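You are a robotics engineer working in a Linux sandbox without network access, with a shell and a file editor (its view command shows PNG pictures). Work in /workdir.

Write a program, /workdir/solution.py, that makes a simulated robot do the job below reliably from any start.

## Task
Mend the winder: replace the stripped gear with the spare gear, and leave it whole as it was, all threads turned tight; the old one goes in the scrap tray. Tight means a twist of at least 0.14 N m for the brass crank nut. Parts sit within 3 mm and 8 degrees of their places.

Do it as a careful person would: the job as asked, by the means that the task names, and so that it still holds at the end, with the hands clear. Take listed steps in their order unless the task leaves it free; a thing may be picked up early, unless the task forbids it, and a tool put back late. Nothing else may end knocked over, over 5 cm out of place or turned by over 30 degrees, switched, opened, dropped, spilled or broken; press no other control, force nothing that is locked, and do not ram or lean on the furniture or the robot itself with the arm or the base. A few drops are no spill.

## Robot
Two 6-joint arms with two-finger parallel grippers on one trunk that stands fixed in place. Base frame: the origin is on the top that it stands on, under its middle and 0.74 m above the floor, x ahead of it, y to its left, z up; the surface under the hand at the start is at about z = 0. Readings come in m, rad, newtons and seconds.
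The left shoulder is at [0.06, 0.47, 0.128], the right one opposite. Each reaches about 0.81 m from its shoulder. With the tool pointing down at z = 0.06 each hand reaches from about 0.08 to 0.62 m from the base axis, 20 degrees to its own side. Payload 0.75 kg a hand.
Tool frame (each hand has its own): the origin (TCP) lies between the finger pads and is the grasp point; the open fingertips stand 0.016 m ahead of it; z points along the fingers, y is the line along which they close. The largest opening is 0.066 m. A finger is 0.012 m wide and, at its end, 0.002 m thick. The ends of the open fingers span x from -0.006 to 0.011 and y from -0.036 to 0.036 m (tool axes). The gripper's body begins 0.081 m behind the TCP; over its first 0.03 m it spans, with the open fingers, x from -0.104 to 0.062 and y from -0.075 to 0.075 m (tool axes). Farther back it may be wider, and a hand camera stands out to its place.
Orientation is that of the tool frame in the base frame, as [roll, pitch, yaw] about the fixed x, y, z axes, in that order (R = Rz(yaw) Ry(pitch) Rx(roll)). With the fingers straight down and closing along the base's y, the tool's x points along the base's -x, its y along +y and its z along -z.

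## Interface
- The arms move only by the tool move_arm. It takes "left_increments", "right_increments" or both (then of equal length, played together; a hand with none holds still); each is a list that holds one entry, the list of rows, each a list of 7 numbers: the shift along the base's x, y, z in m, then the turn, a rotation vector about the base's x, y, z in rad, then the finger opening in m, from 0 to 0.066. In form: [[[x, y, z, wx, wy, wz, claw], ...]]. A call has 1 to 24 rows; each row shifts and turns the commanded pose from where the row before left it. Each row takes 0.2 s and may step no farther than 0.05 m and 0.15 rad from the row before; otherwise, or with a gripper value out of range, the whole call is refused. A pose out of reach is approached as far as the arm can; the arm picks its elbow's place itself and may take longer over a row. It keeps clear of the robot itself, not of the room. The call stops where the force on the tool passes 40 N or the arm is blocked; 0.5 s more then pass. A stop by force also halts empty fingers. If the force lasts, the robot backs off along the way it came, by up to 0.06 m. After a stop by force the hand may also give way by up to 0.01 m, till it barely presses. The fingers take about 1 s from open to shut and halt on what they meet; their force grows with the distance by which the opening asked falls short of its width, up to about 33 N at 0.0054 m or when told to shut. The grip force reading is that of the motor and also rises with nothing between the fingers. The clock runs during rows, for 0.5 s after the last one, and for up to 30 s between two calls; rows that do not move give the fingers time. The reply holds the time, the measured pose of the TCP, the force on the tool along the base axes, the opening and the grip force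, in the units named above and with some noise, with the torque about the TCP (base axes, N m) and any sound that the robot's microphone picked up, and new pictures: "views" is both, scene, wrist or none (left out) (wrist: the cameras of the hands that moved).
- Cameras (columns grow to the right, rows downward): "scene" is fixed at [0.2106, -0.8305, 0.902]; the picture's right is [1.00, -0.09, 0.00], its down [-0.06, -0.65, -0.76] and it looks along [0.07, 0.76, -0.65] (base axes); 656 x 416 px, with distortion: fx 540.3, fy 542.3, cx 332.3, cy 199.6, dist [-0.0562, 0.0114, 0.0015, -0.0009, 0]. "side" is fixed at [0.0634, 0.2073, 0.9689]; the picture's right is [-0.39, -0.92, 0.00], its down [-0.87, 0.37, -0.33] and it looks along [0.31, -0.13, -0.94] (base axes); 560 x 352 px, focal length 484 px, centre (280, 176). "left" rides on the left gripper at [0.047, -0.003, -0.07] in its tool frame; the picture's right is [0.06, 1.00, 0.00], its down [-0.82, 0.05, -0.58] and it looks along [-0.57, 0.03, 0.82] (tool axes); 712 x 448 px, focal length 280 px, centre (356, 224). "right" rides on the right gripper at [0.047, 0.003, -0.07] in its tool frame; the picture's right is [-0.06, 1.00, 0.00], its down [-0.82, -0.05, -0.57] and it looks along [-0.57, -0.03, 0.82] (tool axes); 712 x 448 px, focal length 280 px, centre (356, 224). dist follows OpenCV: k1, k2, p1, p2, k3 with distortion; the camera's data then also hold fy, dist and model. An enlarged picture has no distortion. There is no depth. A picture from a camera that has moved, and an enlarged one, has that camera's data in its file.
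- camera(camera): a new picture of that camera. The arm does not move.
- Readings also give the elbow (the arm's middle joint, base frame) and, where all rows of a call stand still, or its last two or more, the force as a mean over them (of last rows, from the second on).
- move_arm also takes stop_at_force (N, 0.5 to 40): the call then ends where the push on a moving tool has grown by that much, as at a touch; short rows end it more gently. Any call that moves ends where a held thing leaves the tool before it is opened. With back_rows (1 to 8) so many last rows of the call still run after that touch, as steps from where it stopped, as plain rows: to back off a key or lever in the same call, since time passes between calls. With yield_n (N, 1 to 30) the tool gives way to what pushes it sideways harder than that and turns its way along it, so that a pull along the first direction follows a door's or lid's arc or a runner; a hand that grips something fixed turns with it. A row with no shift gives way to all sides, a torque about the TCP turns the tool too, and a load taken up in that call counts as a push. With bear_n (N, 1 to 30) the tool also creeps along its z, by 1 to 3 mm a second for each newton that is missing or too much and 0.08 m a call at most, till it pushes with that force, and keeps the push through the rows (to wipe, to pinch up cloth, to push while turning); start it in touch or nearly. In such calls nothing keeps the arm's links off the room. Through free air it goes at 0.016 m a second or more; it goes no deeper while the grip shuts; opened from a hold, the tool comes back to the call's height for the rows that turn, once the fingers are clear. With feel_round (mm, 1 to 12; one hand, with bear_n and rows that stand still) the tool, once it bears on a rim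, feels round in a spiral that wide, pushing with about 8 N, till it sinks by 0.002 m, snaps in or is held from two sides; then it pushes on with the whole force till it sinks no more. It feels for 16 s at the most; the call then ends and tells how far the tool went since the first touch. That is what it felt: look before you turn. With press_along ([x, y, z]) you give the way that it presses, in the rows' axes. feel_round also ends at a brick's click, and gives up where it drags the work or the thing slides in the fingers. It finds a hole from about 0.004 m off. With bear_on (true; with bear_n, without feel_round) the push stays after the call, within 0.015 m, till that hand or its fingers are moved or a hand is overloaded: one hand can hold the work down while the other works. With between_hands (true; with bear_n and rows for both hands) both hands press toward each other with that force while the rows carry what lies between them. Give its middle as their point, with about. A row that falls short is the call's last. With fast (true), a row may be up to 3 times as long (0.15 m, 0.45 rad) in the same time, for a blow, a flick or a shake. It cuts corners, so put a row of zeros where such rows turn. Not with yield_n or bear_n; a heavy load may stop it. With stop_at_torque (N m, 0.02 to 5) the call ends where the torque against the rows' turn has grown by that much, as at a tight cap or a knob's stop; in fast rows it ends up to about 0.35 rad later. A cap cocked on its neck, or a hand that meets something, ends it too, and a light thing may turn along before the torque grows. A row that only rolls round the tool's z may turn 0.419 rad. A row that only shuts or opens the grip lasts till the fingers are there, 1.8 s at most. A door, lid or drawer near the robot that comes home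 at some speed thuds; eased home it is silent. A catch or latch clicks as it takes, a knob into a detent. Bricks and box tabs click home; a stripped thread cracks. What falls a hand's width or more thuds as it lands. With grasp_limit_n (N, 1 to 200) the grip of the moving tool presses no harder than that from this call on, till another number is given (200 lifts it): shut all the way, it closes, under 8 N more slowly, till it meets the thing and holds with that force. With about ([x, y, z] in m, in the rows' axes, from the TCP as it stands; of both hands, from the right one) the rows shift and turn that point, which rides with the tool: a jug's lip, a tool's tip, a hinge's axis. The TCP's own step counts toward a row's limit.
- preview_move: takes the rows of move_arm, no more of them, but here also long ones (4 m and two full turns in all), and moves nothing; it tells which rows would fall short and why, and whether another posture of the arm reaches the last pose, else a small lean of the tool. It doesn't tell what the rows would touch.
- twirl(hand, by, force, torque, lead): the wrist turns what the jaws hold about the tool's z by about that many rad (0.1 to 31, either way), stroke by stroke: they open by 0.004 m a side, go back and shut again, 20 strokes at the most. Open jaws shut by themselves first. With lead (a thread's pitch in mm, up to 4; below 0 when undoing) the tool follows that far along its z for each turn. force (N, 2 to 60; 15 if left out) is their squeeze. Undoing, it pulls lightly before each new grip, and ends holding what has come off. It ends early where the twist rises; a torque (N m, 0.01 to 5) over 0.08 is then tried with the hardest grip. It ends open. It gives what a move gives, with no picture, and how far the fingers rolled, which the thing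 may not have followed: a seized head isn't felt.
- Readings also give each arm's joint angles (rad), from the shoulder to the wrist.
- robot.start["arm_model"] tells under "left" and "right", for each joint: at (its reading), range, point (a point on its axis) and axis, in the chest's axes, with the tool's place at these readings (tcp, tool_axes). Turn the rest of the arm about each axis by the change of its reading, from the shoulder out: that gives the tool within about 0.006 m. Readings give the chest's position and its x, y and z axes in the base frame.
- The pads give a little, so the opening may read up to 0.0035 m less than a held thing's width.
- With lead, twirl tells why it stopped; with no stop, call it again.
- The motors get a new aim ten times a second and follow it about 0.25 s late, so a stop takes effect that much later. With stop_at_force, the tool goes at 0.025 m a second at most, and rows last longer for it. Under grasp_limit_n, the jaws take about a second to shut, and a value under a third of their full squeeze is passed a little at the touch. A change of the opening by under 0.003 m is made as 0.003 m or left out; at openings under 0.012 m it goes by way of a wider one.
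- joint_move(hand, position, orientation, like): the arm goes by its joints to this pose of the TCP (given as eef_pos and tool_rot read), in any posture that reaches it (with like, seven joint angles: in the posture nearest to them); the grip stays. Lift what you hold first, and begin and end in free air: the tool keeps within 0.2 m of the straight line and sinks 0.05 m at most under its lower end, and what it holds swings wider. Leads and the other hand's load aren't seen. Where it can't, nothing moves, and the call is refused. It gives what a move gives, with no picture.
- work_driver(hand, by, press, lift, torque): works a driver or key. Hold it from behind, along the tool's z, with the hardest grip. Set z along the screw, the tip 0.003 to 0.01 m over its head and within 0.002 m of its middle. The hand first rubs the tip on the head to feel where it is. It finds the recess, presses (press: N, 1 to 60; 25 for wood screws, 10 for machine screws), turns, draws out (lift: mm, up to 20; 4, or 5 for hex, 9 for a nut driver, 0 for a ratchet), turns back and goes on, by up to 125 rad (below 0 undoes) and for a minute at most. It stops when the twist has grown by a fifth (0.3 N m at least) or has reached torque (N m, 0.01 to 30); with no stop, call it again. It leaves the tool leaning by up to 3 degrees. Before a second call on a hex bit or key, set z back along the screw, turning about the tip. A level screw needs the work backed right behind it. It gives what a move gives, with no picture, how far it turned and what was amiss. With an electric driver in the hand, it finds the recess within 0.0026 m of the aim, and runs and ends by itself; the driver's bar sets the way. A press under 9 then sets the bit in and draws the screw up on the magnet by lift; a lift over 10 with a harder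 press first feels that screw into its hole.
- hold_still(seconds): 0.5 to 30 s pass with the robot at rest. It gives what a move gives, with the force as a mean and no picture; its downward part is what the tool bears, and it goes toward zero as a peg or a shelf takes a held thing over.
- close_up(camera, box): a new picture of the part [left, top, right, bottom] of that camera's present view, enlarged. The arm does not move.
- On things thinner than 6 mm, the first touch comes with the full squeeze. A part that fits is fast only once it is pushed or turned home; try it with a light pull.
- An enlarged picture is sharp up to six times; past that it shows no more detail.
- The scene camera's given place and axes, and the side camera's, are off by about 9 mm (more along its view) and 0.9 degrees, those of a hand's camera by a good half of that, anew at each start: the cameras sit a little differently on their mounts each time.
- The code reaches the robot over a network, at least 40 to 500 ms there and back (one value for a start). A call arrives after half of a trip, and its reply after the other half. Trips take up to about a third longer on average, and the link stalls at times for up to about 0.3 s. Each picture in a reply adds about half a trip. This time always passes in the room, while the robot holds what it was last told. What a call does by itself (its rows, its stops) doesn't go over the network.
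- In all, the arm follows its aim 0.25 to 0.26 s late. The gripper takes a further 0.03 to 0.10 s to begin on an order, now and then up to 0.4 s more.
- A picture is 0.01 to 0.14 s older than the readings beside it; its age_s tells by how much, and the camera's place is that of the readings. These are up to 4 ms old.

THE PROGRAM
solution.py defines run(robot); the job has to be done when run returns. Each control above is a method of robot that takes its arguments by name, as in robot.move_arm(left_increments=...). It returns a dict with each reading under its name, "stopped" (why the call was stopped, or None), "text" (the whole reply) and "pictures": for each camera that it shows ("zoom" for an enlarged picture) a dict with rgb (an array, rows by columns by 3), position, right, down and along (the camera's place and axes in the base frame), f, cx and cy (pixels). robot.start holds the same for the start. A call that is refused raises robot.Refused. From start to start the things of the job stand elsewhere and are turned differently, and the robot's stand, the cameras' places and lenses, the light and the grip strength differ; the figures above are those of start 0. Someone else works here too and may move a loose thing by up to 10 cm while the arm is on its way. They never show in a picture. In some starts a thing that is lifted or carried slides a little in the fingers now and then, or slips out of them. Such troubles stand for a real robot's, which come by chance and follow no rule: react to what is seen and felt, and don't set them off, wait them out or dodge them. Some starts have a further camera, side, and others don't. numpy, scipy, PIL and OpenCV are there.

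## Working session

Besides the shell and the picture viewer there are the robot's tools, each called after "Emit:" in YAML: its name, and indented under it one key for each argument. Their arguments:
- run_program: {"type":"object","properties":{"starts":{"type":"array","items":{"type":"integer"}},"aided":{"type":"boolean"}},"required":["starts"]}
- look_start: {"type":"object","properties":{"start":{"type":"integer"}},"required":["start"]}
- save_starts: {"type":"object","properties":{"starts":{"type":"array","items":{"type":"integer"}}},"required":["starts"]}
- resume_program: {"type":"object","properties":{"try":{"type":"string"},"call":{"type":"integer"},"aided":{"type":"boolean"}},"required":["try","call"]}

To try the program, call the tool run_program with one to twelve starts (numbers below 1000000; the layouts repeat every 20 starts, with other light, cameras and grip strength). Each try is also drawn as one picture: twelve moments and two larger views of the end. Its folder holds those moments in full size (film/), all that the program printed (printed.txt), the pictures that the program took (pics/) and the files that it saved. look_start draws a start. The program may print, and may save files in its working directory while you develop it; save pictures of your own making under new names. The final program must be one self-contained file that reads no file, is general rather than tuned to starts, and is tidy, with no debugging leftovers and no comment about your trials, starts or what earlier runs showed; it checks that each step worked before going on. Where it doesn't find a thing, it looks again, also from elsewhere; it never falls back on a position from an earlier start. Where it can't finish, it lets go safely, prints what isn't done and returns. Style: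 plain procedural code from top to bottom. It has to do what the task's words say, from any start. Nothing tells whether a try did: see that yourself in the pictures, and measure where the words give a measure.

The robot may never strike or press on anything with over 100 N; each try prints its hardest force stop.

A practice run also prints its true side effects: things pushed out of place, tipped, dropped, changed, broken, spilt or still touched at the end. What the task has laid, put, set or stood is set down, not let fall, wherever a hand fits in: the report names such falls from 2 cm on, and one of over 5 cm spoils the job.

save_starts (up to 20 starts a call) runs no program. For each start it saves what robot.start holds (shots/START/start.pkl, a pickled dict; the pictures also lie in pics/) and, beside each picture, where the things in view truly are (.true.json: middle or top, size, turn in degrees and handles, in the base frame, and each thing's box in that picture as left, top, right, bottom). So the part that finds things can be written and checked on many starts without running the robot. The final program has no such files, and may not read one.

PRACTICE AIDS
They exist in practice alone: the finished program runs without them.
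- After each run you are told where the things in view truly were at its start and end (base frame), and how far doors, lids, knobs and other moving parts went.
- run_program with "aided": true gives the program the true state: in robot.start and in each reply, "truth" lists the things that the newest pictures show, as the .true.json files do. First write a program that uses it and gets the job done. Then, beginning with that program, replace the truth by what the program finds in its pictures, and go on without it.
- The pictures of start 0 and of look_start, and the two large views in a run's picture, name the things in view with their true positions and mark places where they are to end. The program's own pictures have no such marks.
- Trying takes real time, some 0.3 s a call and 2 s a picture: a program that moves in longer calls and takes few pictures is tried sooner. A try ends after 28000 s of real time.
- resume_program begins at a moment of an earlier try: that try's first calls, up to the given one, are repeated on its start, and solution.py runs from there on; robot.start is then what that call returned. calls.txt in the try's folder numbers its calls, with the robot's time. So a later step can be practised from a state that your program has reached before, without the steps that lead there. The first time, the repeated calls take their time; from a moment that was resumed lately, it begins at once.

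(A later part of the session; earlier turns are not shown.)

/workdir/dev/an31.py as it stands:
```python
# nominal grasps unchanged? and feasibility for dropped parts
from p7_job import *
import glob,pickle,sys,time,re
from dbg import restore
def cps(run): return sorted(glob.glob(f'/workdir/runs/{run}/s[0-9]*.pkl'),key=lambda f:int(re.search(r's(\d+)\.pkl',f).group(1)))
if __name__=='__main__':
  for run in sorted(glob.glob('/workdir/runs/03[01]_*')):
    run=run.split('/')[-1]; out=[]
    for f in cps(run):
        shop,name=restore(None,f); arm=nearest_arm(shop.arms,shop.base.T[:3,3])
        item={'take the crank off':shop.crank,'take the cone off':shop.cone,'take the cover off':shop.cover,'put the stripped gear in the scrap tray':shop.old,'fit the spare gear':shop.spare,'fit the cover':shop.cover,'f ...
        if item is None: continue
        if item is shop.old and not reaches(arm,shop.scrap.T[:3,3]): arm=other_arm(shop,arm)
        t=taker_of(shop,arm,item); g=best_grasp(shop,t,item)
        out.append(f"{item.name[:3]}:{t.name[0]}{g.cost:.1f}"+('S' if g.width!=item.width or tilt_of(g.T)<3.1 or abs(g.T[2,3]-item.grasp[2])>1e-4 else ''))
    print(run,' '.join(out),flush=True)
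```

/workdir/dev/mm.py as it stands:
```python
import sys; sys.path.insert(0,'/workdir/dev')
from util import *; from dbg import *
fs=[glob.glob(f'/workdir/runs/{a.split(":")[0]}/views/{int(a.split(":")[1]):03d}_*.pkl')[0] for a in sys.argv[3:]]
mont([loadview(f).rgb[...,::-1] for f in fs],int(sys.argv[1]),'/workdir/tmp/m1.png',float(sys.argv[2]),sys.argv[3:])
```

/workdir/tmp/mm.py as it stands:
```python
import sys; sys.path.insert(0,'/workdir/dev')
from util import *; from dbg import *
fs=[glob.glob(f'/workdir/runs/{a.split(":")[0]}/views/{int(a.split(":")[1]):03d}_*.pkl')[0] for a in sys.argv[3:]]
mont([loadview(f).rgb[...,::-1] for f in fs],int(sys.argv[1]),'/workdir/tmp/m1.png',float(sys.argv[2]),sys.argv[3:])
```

View /workdir/runs/036_start28/film/11_544s.png

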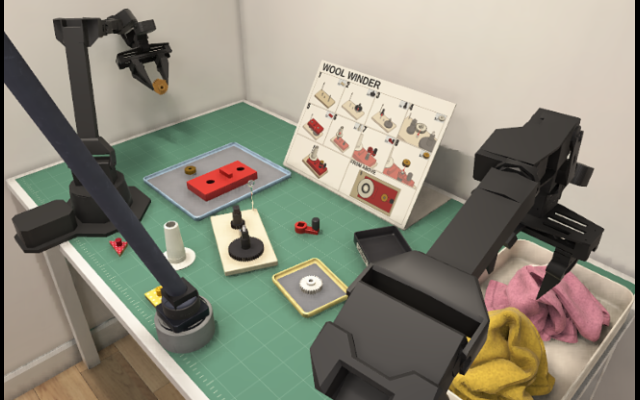

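View /workdir/start0/pics/000_scene.png

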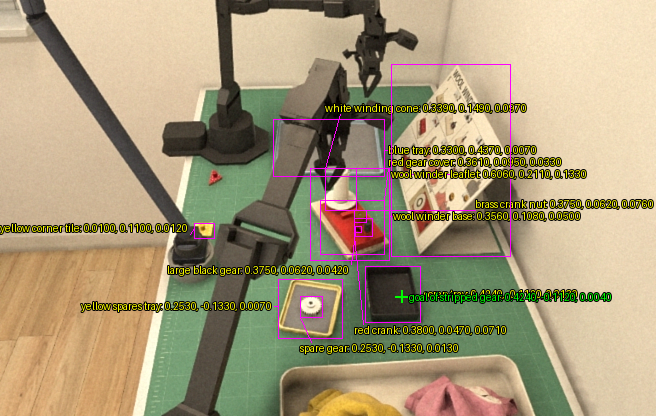

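```bash
cd /workdir; grep -n -A45 "DROP nut" runs/036_start29/out.txt | cut -c1-250 | head -70; cat dev/an33.py dev/an34.py
```

```text
79:156 v27 DROP nut [349.5 220.8 151.0 | 0.1 -0.3 -12.3] base [368.7 133.8 0.0 | -0.0 0.0 -78.0]
80-157 v27 MISHAP the nut has left the fingers
81-165 v30 look_for nut 0 [348.9 221.3 150.8 | 0.1 -0.2 -12.0]
82-165 v30   upright 0.32 [318.7 174.1 2.5 | 0.0 -0.0 -12.0]
83-165 v30   place [370. 120.  59.] 0.034
84-165 v30   place [360. 200.  14.] 0.018
85-165 v30   place [380.  95.  29.] 0.014
86-174 v36   poses [(-1, '[373.0 115.6 46.5 | -2.5 -66.2 98.0]'), (-2, '[372.5 115.5 46.1 | 44.3 -55.8 53.5]'), (-2, '[372.9 115.4 46.2 | -52.0 49.3 -146.2]')]
87-174 v36   fits [(np.float64(0.33), 0.48, '[377.7 109.4 45.8 | 119.1 14.9 -163.6]'), (np.float64(0.31), 0.46, '[373.1 121.7 41.4 | -47.6 46.2 -140.9]'), (np.float64(0.31), 0.46, '[378.4 108.9 43.2 | -115.6 -12.5 15.9]')]
88-174 v36   fits [(np.float64(0.32), 0.47, '[377.8 109.6 45.9 | 118.8 15.3 -164.3]'), (np.float64(0.32), 0.47, '[377.7 109.4 45.9 | -119.4 -15.2 15.9]'), (np.float64(0.29), 0.44, '[375.8 122.2 38.5 | -64.3 14.3 -162.3]')]
89-183 v42   poses [(0, '[361.6 178.5 17.0 | -67.1 10.6 40.4]'), (0, '[362.6 184.9 14.1 | 11.2 55.8 -60.1]'), (0, '[367.9 186.3 15.3 | 21.5 -66.5 65.8]')]
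90-183 v42   fits [(np.float64(0.59), 0.64, '[318.9 174.6 -1.3 | 0.3 -2.9 -12.0]'), (np.float64(0.35), 0.38, '[360.5 180.1 22.6 | -148.7 -30.3 3.8]'), (np.float64(0.11), 0.11, '[359.4 180.1 19.1 | 115.4 -52.9 145.8]')]
91-183 v42   fits [(np.float64(0.37), 0.38, '[319.0 174.3 -1.2 | -0.4 2.7 168.0]'), (np.float64(0.37), 0.38, '[319.0 174.3 -1.2 | 0.4 -2.7 -12.0]'), (np.float64(0.23), 0.33, '[318.3 174.6 13.3 | -179.8 -2.9 -12.0]')]
92-192 v48   poses [(4, '[389.5 138.6 13.9 | 36.8 28.1 -121.3]'), (-4, '[373.1 117.0 48.0 | 69.1 -28.4 16.7]'), (-5, '[372.9 116.3 46.1 | -28.5 -72.2 129.2]')]
93-192 v48   fits [(np.float64(0.33), 0.48, '[372.1 121.6 46.1 | 76.9 -57.3 13.4]'), (np.float64(0.33), 0.48, '[378.7 108.8 39.9 | 112.4 55.2 -139.8]'), (np.float64(0.32), 0.47, '[371.3 106.0 49.3 | 111.8 -39.3 155.6]')]
94-192 v48   fits [(np.float64(0.4), 0.55, '[372.6 121.8 47.5 | -92.7 58.1 178.0]'), (np.float64(0.4), 0.55, '[372.6 121.8 47.5 | 93.1 -58.0 -2.4]'), (np.float64(0.37), 0.52, '[371.0 106.1 49.7 | 103.2 58.6 -176.6]')]
95-214 v56 look_for nut 1 [348.9 221.3 150.8 | 0.1 -0.2 -12.0]
96-214 v56   upright 0.44 [430.9 55.7 2.5 | 0.0 0.0 -12.0]
97-214 v56   place [370. 120.  54.] 0.058
98-214 v56   place [365. 200.  14.] 0.026
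99-214 v56   place [20. 90. 44.] 0.026
100-227 v62   poses [(2, '[373.8 115.6 47.8 | 58.0 -41.0 33.9]'), (2, '[373.4 116.4 48.2 | 50.7 50.1 -21.1]'), (2, '[373.3 116.3 48.2 | -54.8 44.1 -142.1]')]
101-227 v62   fits [(np.float64(0.33), 0.48, '[378.0 109.4 45.0 | 119.0 22.7 -158.9]'), (np.float64(0.32), 0.47, '[377.4 109.7 46.2 | -122.2 -31.8 27.4]'), (np.float64(0.32), 0.47, '[376.8 109.6 47.2 | -129.0 -39.7 36.3]')]
102-227 v62   fits [(np.float64(0.31), 0.46, '[376.6 122.2 36.6 | 63.9 -22.5 21.5]'), (np.float64(0.3), 0.45, '[377.9 109.5 45.4 | -119.9 -23.0 20.5]'), (np.float64(0.3), 0.45, '[377.9 109.5 45.4 | 120.0 23.0 -159.6]')]
103-236 v68   poses [(1, '[368.6 192.5 15.4 | 125.6 85.8 56.0]'), (1, '[371.1 192.8 16.7 | 87.6 70.5 23.2]'), (1, '[367.3 191.7 15.0 | 77.0 -61.8 21.0]')]
104-236 v68   fits [(np.float64(0.13), 0.2, '[373.7 185.9 16.7 | -92.6 70.5 23.3]'), (np.float64(0.05), 0.2, '[345.9 220.6 151.6 | -3.7 11.8 -12.4]'), (np.float64(0.0), 0.0, '[368.5 184.6 15.8 | -103.0 -61.8 21.0]')]
105-236 v68   fits [(np.float64(0.04), 0.11, '[373.2 185.2 16.7 | -92.6 70.5 23.6]'), (np.float64(0.04), 0.11, '[373.2 185.2 16.7 | 92.6 -70.5 -156.4]'), (np.float64(-0.07), 0.0, '[367.3 199.0 16.5 | -87.4 -70.5 -156.7]')]
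106-246 v74   poses [(47, '[14.9 113.3 19.7 | 113.5 63.9 -94.7]'), (46, '[11.8 114.3 19.4 | 78.8 32.6 67.4]'), (46, '[10.9 112.9 17.0 | -76.8 -10.7 -77.9]')]
107-246 v74   fits [(np.float64(0.37), 0.37, '[4.0 121.5 18.1 | 113.7 -1.2 42.6]'), (np.float64(0.36), 0.36, '[9.3 110.1 7.8 | 39.4 36.3 99.4]'), (np.float64(0.34), 0.37, '[13.5 109.8 14.2 | -68.3 -1.5 43.0]')]
108-246 v74   fits [(np.float64(0.43), 0.43, '[13.6 111.3 13.5 | -72.4 -1.3 42.8]'), (np.float64(0.42), 0.42, '[13.5 110.9 13.8 | 73.0 1.4 -136.9]'), (np.float64(0.38), 0.38, '[3.6 121.6 18.7 | -109.9 1.5 -136.7]')]
109-269 v82 look_for nut 2 [348.9 221.3 150.8 | 0.1 -0.2 -12.0]
110-269 v82   upright 0.36 [30.8 313.6 2.5 | 0.0 -0.0 -12.0]
111-269 v82   place [370. 120.  54.] 0.061
112-269 v82   place [20. 90. 44.] 0.041
113-269 v82   place [365. 200.  14.] 0.034
114-282 v88   poses [(2, '[372.6 115.2 46.9 | 66.3 0.6 6.7]'), (2, '[372.2 115.6 46.0 | -68.2 11.1 -163.3]'), (2, '[372.2 115.4 46.5 | 40.8 -60.8 60.7]')]
115-282 v88   fits [(np.float64(0.32), 0.47, '[377.6 109.8 46.2 | -129.5 -45.2 39.9]'), (np.float64(0.32), 0.47, '[377.8 109.3 45.2 | -149.9 -57.9 64.9]'), (np.float64(0.31), 0.46, '[378.6 109.0 42.8 | 115.2 10.8 -165.8]')]
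116-282 v88   fits [(np.float64(0.32), 0.47, '[377.6 109.6 46.3 | -131.4 -45.0 40.3]'), (np.float64(0.32), 0.47, '[377.5 109.6 46.3 | 131.5 44.9 -139.6]'), (np.float64(0.27), 0.42, '[375.6 122.3 39.1 | -51.9 45.4 -140.4]')]
117-292 v94   poses [(46, '[11.4 112.9 16.6 | 70.4 74.9 -140.4]'), (45, '[8.7 114.3 16.9 | 56.9 33.0 -147.8]'), (45, '[10.0 113.4 15.1 | -88.5 -5.2 44.7]')]
118-292 v94   fits [(np.float64(0.39), 0.39, '[10.4 99.9 20.0 | -134.7 -7.1 4.3]'), (np.float64(0.39), 0.39, '[7.1 113.6 9.0 | -53.8 7.4 -156.9]'), (np.float64(0.38), 0.38, '[10.9 101.1 21.3 | 130.7 5.9 -154.3]')]
119-292 v94   fits [(np.float64(0.39), 0.39, '[10.4 99.8 20.0 | 134.8 6.4 -175.0]'), (np.float64(0.39), 0.39, '[10.4 99.8 20.0 | -134.6 -6.3 5.1]'), (np.float64(0.38), 0.53, '[8.9 112.7 16.3 | 64.8 -8.3 2.5]')]
120-301 v100   poses [(1, '[370.5 194.4 16.0 | -81.3 72.8 -148.7]'), (1, '[370.7 192.9 16.8 | 88.8 27.1 30.0]'), (1, '[371.8 193.5 16.0 | 78.8 69.2 17.2]')]
121-301 v100   fits [(np.float64(0.39), 0.39, '[31.9 315.0 16.0 | -178.5 0.1 -12.0]'), (np.float64(0.37), 0.39, '[31.2 313.4 2.0 | 0.3 0.1 -12.0]'), (np.float64(0.3), 0.33, '[374.3 184.6 16.8 | -100.5 69.2 18.0]')]
122-301 v100   fits [(np.float64(0.42), 0.42, '[31.9 314.6 16.6 | -179.9 -3.3 168.1]'), (np.float64(0.41), 0.41, '[32.3 315.7 0.8 | 2.7 -2.7 -12.1]'), (np.float64(0.39), 0.39, '[32.0 315.5 16.1 | -175.4 0.1 -12.0]')]
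123-301 v100 FAILED the nut cannot be found Traceback (most recent call last):
124-  File "solution.py", line 1823, in run
from p7_job import *; from util import *; from dbg import *
def Vs(run,ns): return [loadview(glob.glob(f'/workdir/runs/{run}/views/{n:03d}_*.pkl')[0]) for n in ns]
def P(x,y,z,*e): return pose(Rotation.from_euler('xyz',e,degrees=True).as_matrix(),np.array([x,y,z])/1000)
if __name__=='__main__':
    shop=make_things(); c=shop.cover; ims=[]
    for run,ns,T in (('032_start22',range(77,83),P(291.5,208,33.7,179.4,-5.5,56.7)),('032_start24',range(96,102),P(264.8,-59.6,34.6,178.1,-1,87)),('032_start30',range(49,55),P(266,-97.2,59.5,-179.9,25.7,-24))):
        vs=Vs(run,ns); out=[]
        for k,F in enumerate([np.eye(3),turn([np.pi,0,0]),turn([0,np.pi,0]),turn([0,0,np.pi])]):
            m=np.array([0.0142,0,0.01015]); c.T=T@pose(F,m-F@m); s=fit_shape(vs,[c],[],FREE,0.005); out.append((s,c.T)); print(run,k,round(s,2),mm(c.T))
        c.T=max(out,key=lambda o:o[0])[1]; ims.append(overlay(vs[3],[c]))
        if run=='032_start22':
            v=vs[3]; v2=vs[1]
            # profile across the walls at rim height
            for vv in (v,v2,vs[5]):
              for name,a,b in (('end-',[-0.070,0.005,0],[-0.058,0.005,0]),('end+',[0.098,0.005,0],[0.086,0.005,0]),('y-',[0.01,-0.047,0],[0.01,-0.035,0]),('y+',[0.01,0.047,0],[0.01,0.035,0])):
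                pts=np.linspace(a,b,25); px=project(vv,apply(c.T,pts)); 
                if inside(vv,px).all(): print(name,sample(vv.rgb.astype(np.float32),px)[:,0].astype(int))
    mont(ims,3,'/workdir/tmp/m1.png',0.8,['a','b','c'])
from an33 import *; from an31 import cps; import p6_handle,time
for run,ns in (('032_start24',range(93,102)),('032_start22',range(74,83)),('032_start30',range(46,55))):
    vs=Vs(run,ns); shop,name=restore(None,cps(run)[-1])
    for k,(T,pl) in [i for i in vs[0].things.items() if i[0]!='lost']: getattr(shop,k).T=T; getattr(shop,k).place=pl
    p6_handle.look_around=lambda *a: vs[3:]
    t=time.time(); c=shop.cover; near=apply(c.T,bounds(c)[0]); print(run,find_part(shop,c,vs[:3],near,0.14),mm(c.T),round(time.time()-t))
    arm=nearest_arm(shop.arms,shop.base.T[:3,3])
    for stage in range(3):
        a=taker_of(shop,arm,c); g=best_grasp(shop,a,c); print('  grasp',a.name,round(g.cost,1),g.width,mm(g.T),mm(c.T@g.T),wrist_bend(a,(c.T@g.T)[None]))
        a.held,a.hold,c.place=c,inv(g.T),'hand'; lie=best_lie(a); spot=free_spot(shop,a,c,a.hold,lie=lie); H=spot@g.T
        print('  spot',mm(spot),'hand',mm(H),np.degrees(np.pi-tilt_of(H)).round(),wrist_bend(a,H[None]),twist(a,H).round(2),span(a,H).round(3)); a.held=None; c.T,c.place=spot,'bench'
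        if tilt_of(spot)<ASKEW: break
```

```bash
cd /workdir/dev; python3 mm.py 3 0.8 036_start29:31 036_start29:33 036_start29:35 036_start29:32 036_start29:34 036_start29:36; grep -n -A12 "DROP crank" ../runs/036_start25/out.txt | cut -c1-250 | head -40
```

```text
99:172 v34 DROP crank [278.4 53.0 95.7 | -0.0 0.3 -44.6] base [187.3 91.7 -0.0 | -0.0 0.0 -101.2]
100-173 v34 MISHAP the crank has left the fingers
101-182 v37 look_for crank 0 [278.9 52.8 95.7 | 0.1 0.2 -44.2]
102-182 v37   upright 0.19 [207.0 20.7 2.5 | -0.0 0.0 137.7]
103-182 v37   place [285.  25.  19.] 0.097
104-182 v37   place [505.   5.  54.] 0.029
105-182 v37   place [505. 200.  54.] 0.02
106-191 v43   poses [(103, '[270.5 19.3 15.0 | 99.5 5.4 -105.1]'), (101, '[270.4 19.3 15.6 | 100.9 5.4 -104.1]'), (99, '[269.5 18.2 17.0 | 100.9 16.2 -98.7]')]
107-191 v43   fits [(np.float64(0.89), 0.89, '[291.5 28.1 13.8 | 90.5 7.6 -102.6]'), (np.float64(0.87), 0.87, '[291.5 28.1 13.8 | 90.4 7.5 -102.7]'), (np.float64(0.87), 0.87, '[291.5 28.1 13.8 | 90.4 7.5 -102.7]')]
108-191 v43   fits [(np.float64(0.87), 0.87, '[291.5 28.1 13.8 | 90.4 7.6 -102.7]'), (np.float64(0.13), 0.13, '[268.5 33.3 14.1 | -87.9 10.3 -101.5]'), (np.float64(-0.38), 0.12, '[283.0 -7.7 9.2 | -89.9 -8.0 76.5]')]
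109-191 v43   free crank 0.88 [291.5 28.1 13.8 | 90.5 7.6 -102.6]
110-191 v43 FOUND crank [291.5 28.1 13.8 | 90.5 7.6 -102.6] in base [42.1 114.6 13.8 | 90.5 7.6 -1.4]
111-191 v43 grasp left crank 13.3 [35.4 -3.4 23.4 | 180.0 -80.2 -82.5] [261.2 -0.6 5.6 | 179.9 10.2 167.3]
--
397:540 v153 DROP crank [177.7 42.6 88.1 | 0.1 0.1 -101.0] base [187.1 92.0 0.0 | -0.0 0.0 -100.9]
398-541 v153 MISHAP the crank has left the fingers
399-550 v156 look_for crank 0 [177.4 43.0 88.7 | 0.2 0.1 -101.2]
400-550 v156   upright 0.4 [199.4 74.4 2.5 | -0.0 0.0 -120.8]
401-550 v156   place [45. 10. 79.] 0.024
402-550 v156   place [205.  30.  59.] 0.02
403-550 v156   place [435.  10.  89.] 0.015
404-559 v162   poses [(67, '[1.0 -5.2 94.3 | 61.4 -42.5 88.5]'), (65, '[3.8 -1.2 90.3 | 130.9 -64.3 75.8]'), (64, '[-3.5 -8.6 74.6 | 168.2 -61.3 38.3]')]
405-559 v162   fits [(np.float64(0.09), 0.09, '[199.1 73.1 2.7 | -0.7 1.9 -120.1]'), (np.float64(-0.03), 0.12, '[178.8 43.1 88.5 | -6.0 1.7 -102.5]'), (np.float64(-0.05), 0.1, '[-3.1 -18.2 64.4 | 53.4 -45.2 109.2]')]
406-559 v162   fits [(np.float64(0.11), 0.11, '[179.4 41.1 1.0 | -0.9 0.4 61.6]'), (np.float64(0.0), 0.0, '[199.1 73.1 2.7 | -0.7 1.9 -120.1]'), (np.float64(-0.5), 0.0, '[198.9 72.2 27.9 | 179.3 1.9 -120.1]')]
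407-569 v168   poses [(15, '[199.6 35.2 43.1 | 43.6 -80.3 61.5]'), (15, '[204.8 34.7 44.5 | -32.1 -75.5 125.8]'), (15, '[200.5 37.4 42.2 | 37.1 -83.7 66.5]')]
408-569 v168   fits [(np.float64(0.47), 0.49, '[199.1 74.2 1.9 | 0.1 -0.9 -121.1]'), (np.float64(0.19), 0.34, '[192.8 52.7 25.8 | 64.4 -82.3 38.1]'), (np.float64(0.16), 0.31, '[195.5 41.8 22.6 | 14.5 -70.1 91.6]')]
409-569 v168   fits [(np.float64(0.45), 0.53, '[198.2 74.3 3.3 | -2.3 -1.4 -122.5]'), (np.float64(0.05), 0.05, '[178.9 41.0 2.0 | 0.2 1.5 59.1]'), (np.float64(-0.5), 0.0, '[199.2 74.6 27.1 | -179.9 -0.9 -121.1]')]
```

View /workdir/tmp/m1.png

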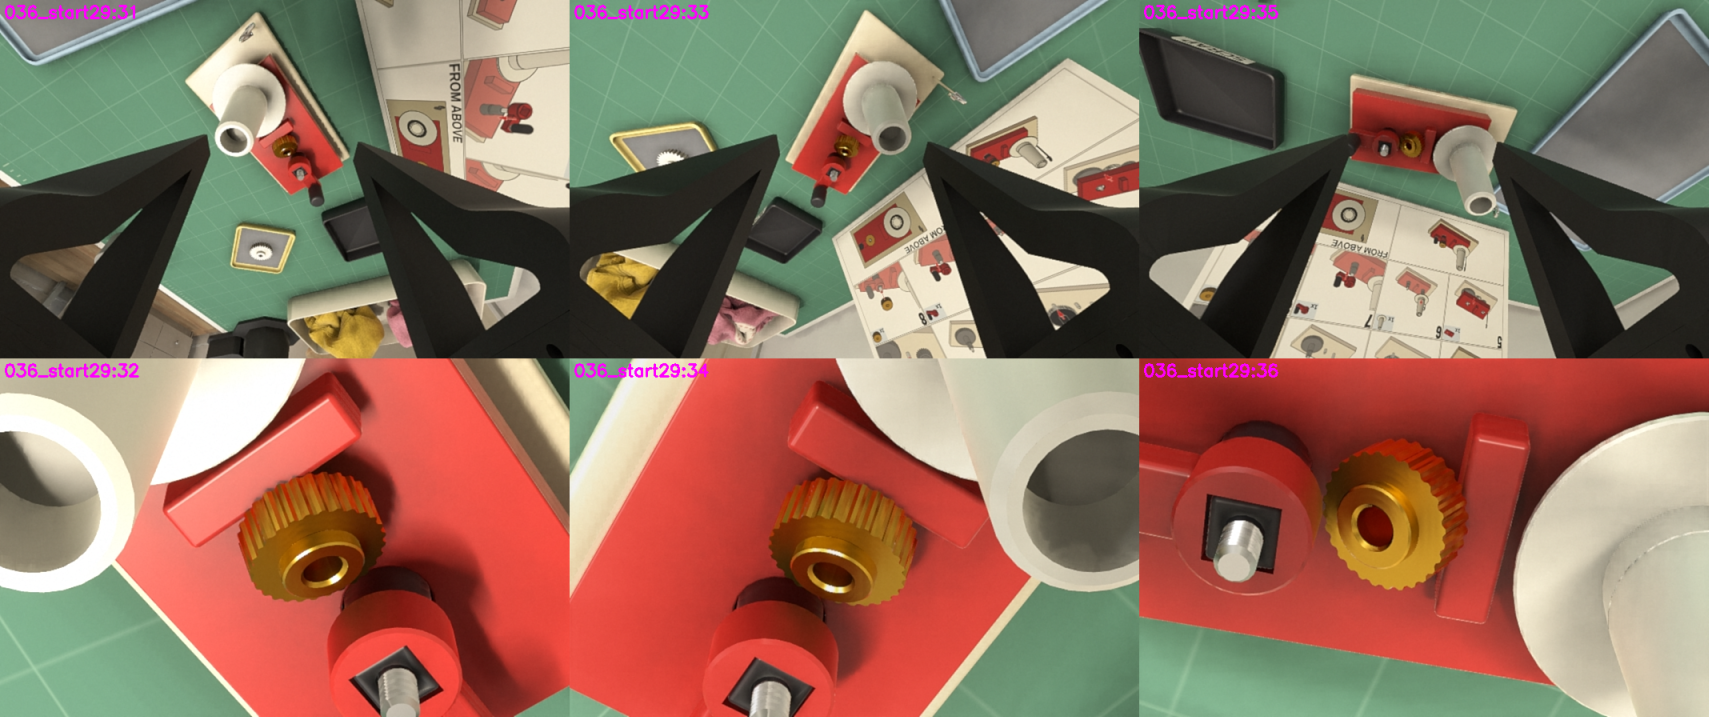

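```bash
cd /workdir/dev; python3 mm.py 3 0.8 036_start25:163 036_start25:165 036_start25:167 036_start25:164 036_start25:166 036_start25:168; grep -n "def loadview" -A22 dbg.py; grep -n "def restore" -A25 dbg.py; grep -n "def overlay" -A16 util.py; grep -n "def cps" -A3 an31.py
```

```text
24:def loadview(path):
25-    from types import SimpleNamespace
26-    d=pickle.load(open(path,'rb'))
27-    if d['rgb'].ndim<3: d['rgb']=cv2.imdecode(d['rgb'],1)
28-    d['soft']=cv2.GaussianBlur(d['rgb'].astype(np.float32),(0,0),0.8)
29-    return SimpleNamespace(**d)
30-def checkpoint(shop,name):
31-    SHOP[0]=shop
32-    if ROBOT[0] is None: return
33-    note('==',name,f'sim {ROBOT[0].t:.0f} wall {time.time()-T0:.0f}')
34-    for a in shop.arms: a.robot=None
35-    shop.views=[]; pickle.dump((shop,name),open(f's{ROBOT[0].n}.pkl','wb'))
36-    for a in shop.arms: a.robot=ROBOT[0]
37-def restore(robot,path):
38-    """the saved shop, with the present shapes and facts"""
39-    from p4_parts import make_things
40-    shop,name=pickle.load(open(path,'rb'))
41-    for a in shop.arms: a.robot=robot; a.sightings=getattr(a,'sightings',[]); a.width=getattr(a,'width',0)
42-    for k,t in vars(make_things()).items():
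43-        if hasattr(shop,k): vars(getattr(shop,k)).update({f:v for f,v in vars(t).items() if f not in('T','place')})
44-        else: setattr(shop,k,t)
45-    SHOP[0]=shop
46-    return shop,name
37:def restore(robot,path):
38-    """the saved shop, with the present shapes and facts"""
39-    from p4_parts import make_things
40-    shop,name=pickle.load(open(path,'rb'))
41-    for a in shop.arms: a.robot=robot; a.sightings=getattr(a,'sightings',[]); a.width=getattr(a,'width',0)
42-    for k,t in vars(make_things()).items():
43-        if hasattr(shop,k): vars(getattr(shop,k)).update({f:v for f,v in vars(t).items() if f not in('T','place')})
44-        else: setattr(shop,k,t)
45-    SHOP[0]=shop
46-    return shop,name
47-def save_state(arms,extra=None,name='state'):
48-    pickle.dump(([{k:v for k,v in vars(a).items() if k!='robot'} for a in arms],extra),open(name+'.pkl','wb'))
49-def load_state(robot,path):
50-    from types import SimpleNamespace
51-    A,extra=pickle.load(open(path,'rb'))
52-    return [SimpleNamespace(robot=robot,**a) for a in A],extra
53-
54-def stat(arm,path,mark,way,learn,relax,dwell):
55-    if ROBOT[0] is None: return
56-    import inspect
57-    with open('stat.pkl','ab') as f: pickle.dump(dict(n=ROBOT[0].n,arm=arm.name,q0=path[0],rows=len(path),mark=mark,way=way,q=arm.q,learn=learn,relax=relax,dwell=dwell,held=arm.held and arm.held.name,by=[x.function for x in inspect.stack(0)[2:5]]),f)
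16:def overlay(view,things,im=None,others=()):
17-    from p3_model import expected_edges,project,apply,match_edges
18-    im=view.rgb[...,::-1].copy() if im is None else im
19-    for t in things:
20-        e=expected_edges(view,[t],[o for o in list(things)+list(others) if o is not t])
21-        if not len(e.points): continue
22-        P,_,off,sure=match_edges(view,e,t.T,3); sc=view.f/np.linalg.norm(P.mean(0)-view.T[:3,3])
23-        for u,o,s,r in zip(project(view,apply(t.T,e.points)),off,sure,e.rough):
24-            cv2.circle(im,(int(u[0]*16),int(u[1]*16)),14,(255,255,0) if abs(o)<max(1.3,5e-4*sc)+r*sc and s>0.5 else (255,0,255),-1,cv2.LINE_AA,4)
25-    return im
26-def fit_sizes(obs,free,rounds=(0.003,0.002,0.001,0.0005,0.0004)):
27-    """obs: list of (view, things). free: list of (name,[(solid,index,sign)...]) sizes or (name,thing,axis) poses"""
28-    from p3_model import expected_edges,project,apply,match_edges,edge_normals,outline_of,inv,moved,norm
29-    def bump(f,d):
30-        if len(f)==2:
31-            for s,i,sg in f[1]: s.size[i]+=sg*d
32-        else:
5:def cps(run): return sorted(glob.glob(f'/workdir/runs/{run}/s[0-9]*.pkl'),key=lambda f:int(re.search(r's(\d+)\.pkl',f).group(1)))
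6-if __name__=='__main__':
7-  for run in sorted(glob.glob('/workdir/runs/03[01]_*')):
8-    run=run.split('/')[-1]; out=[]
```

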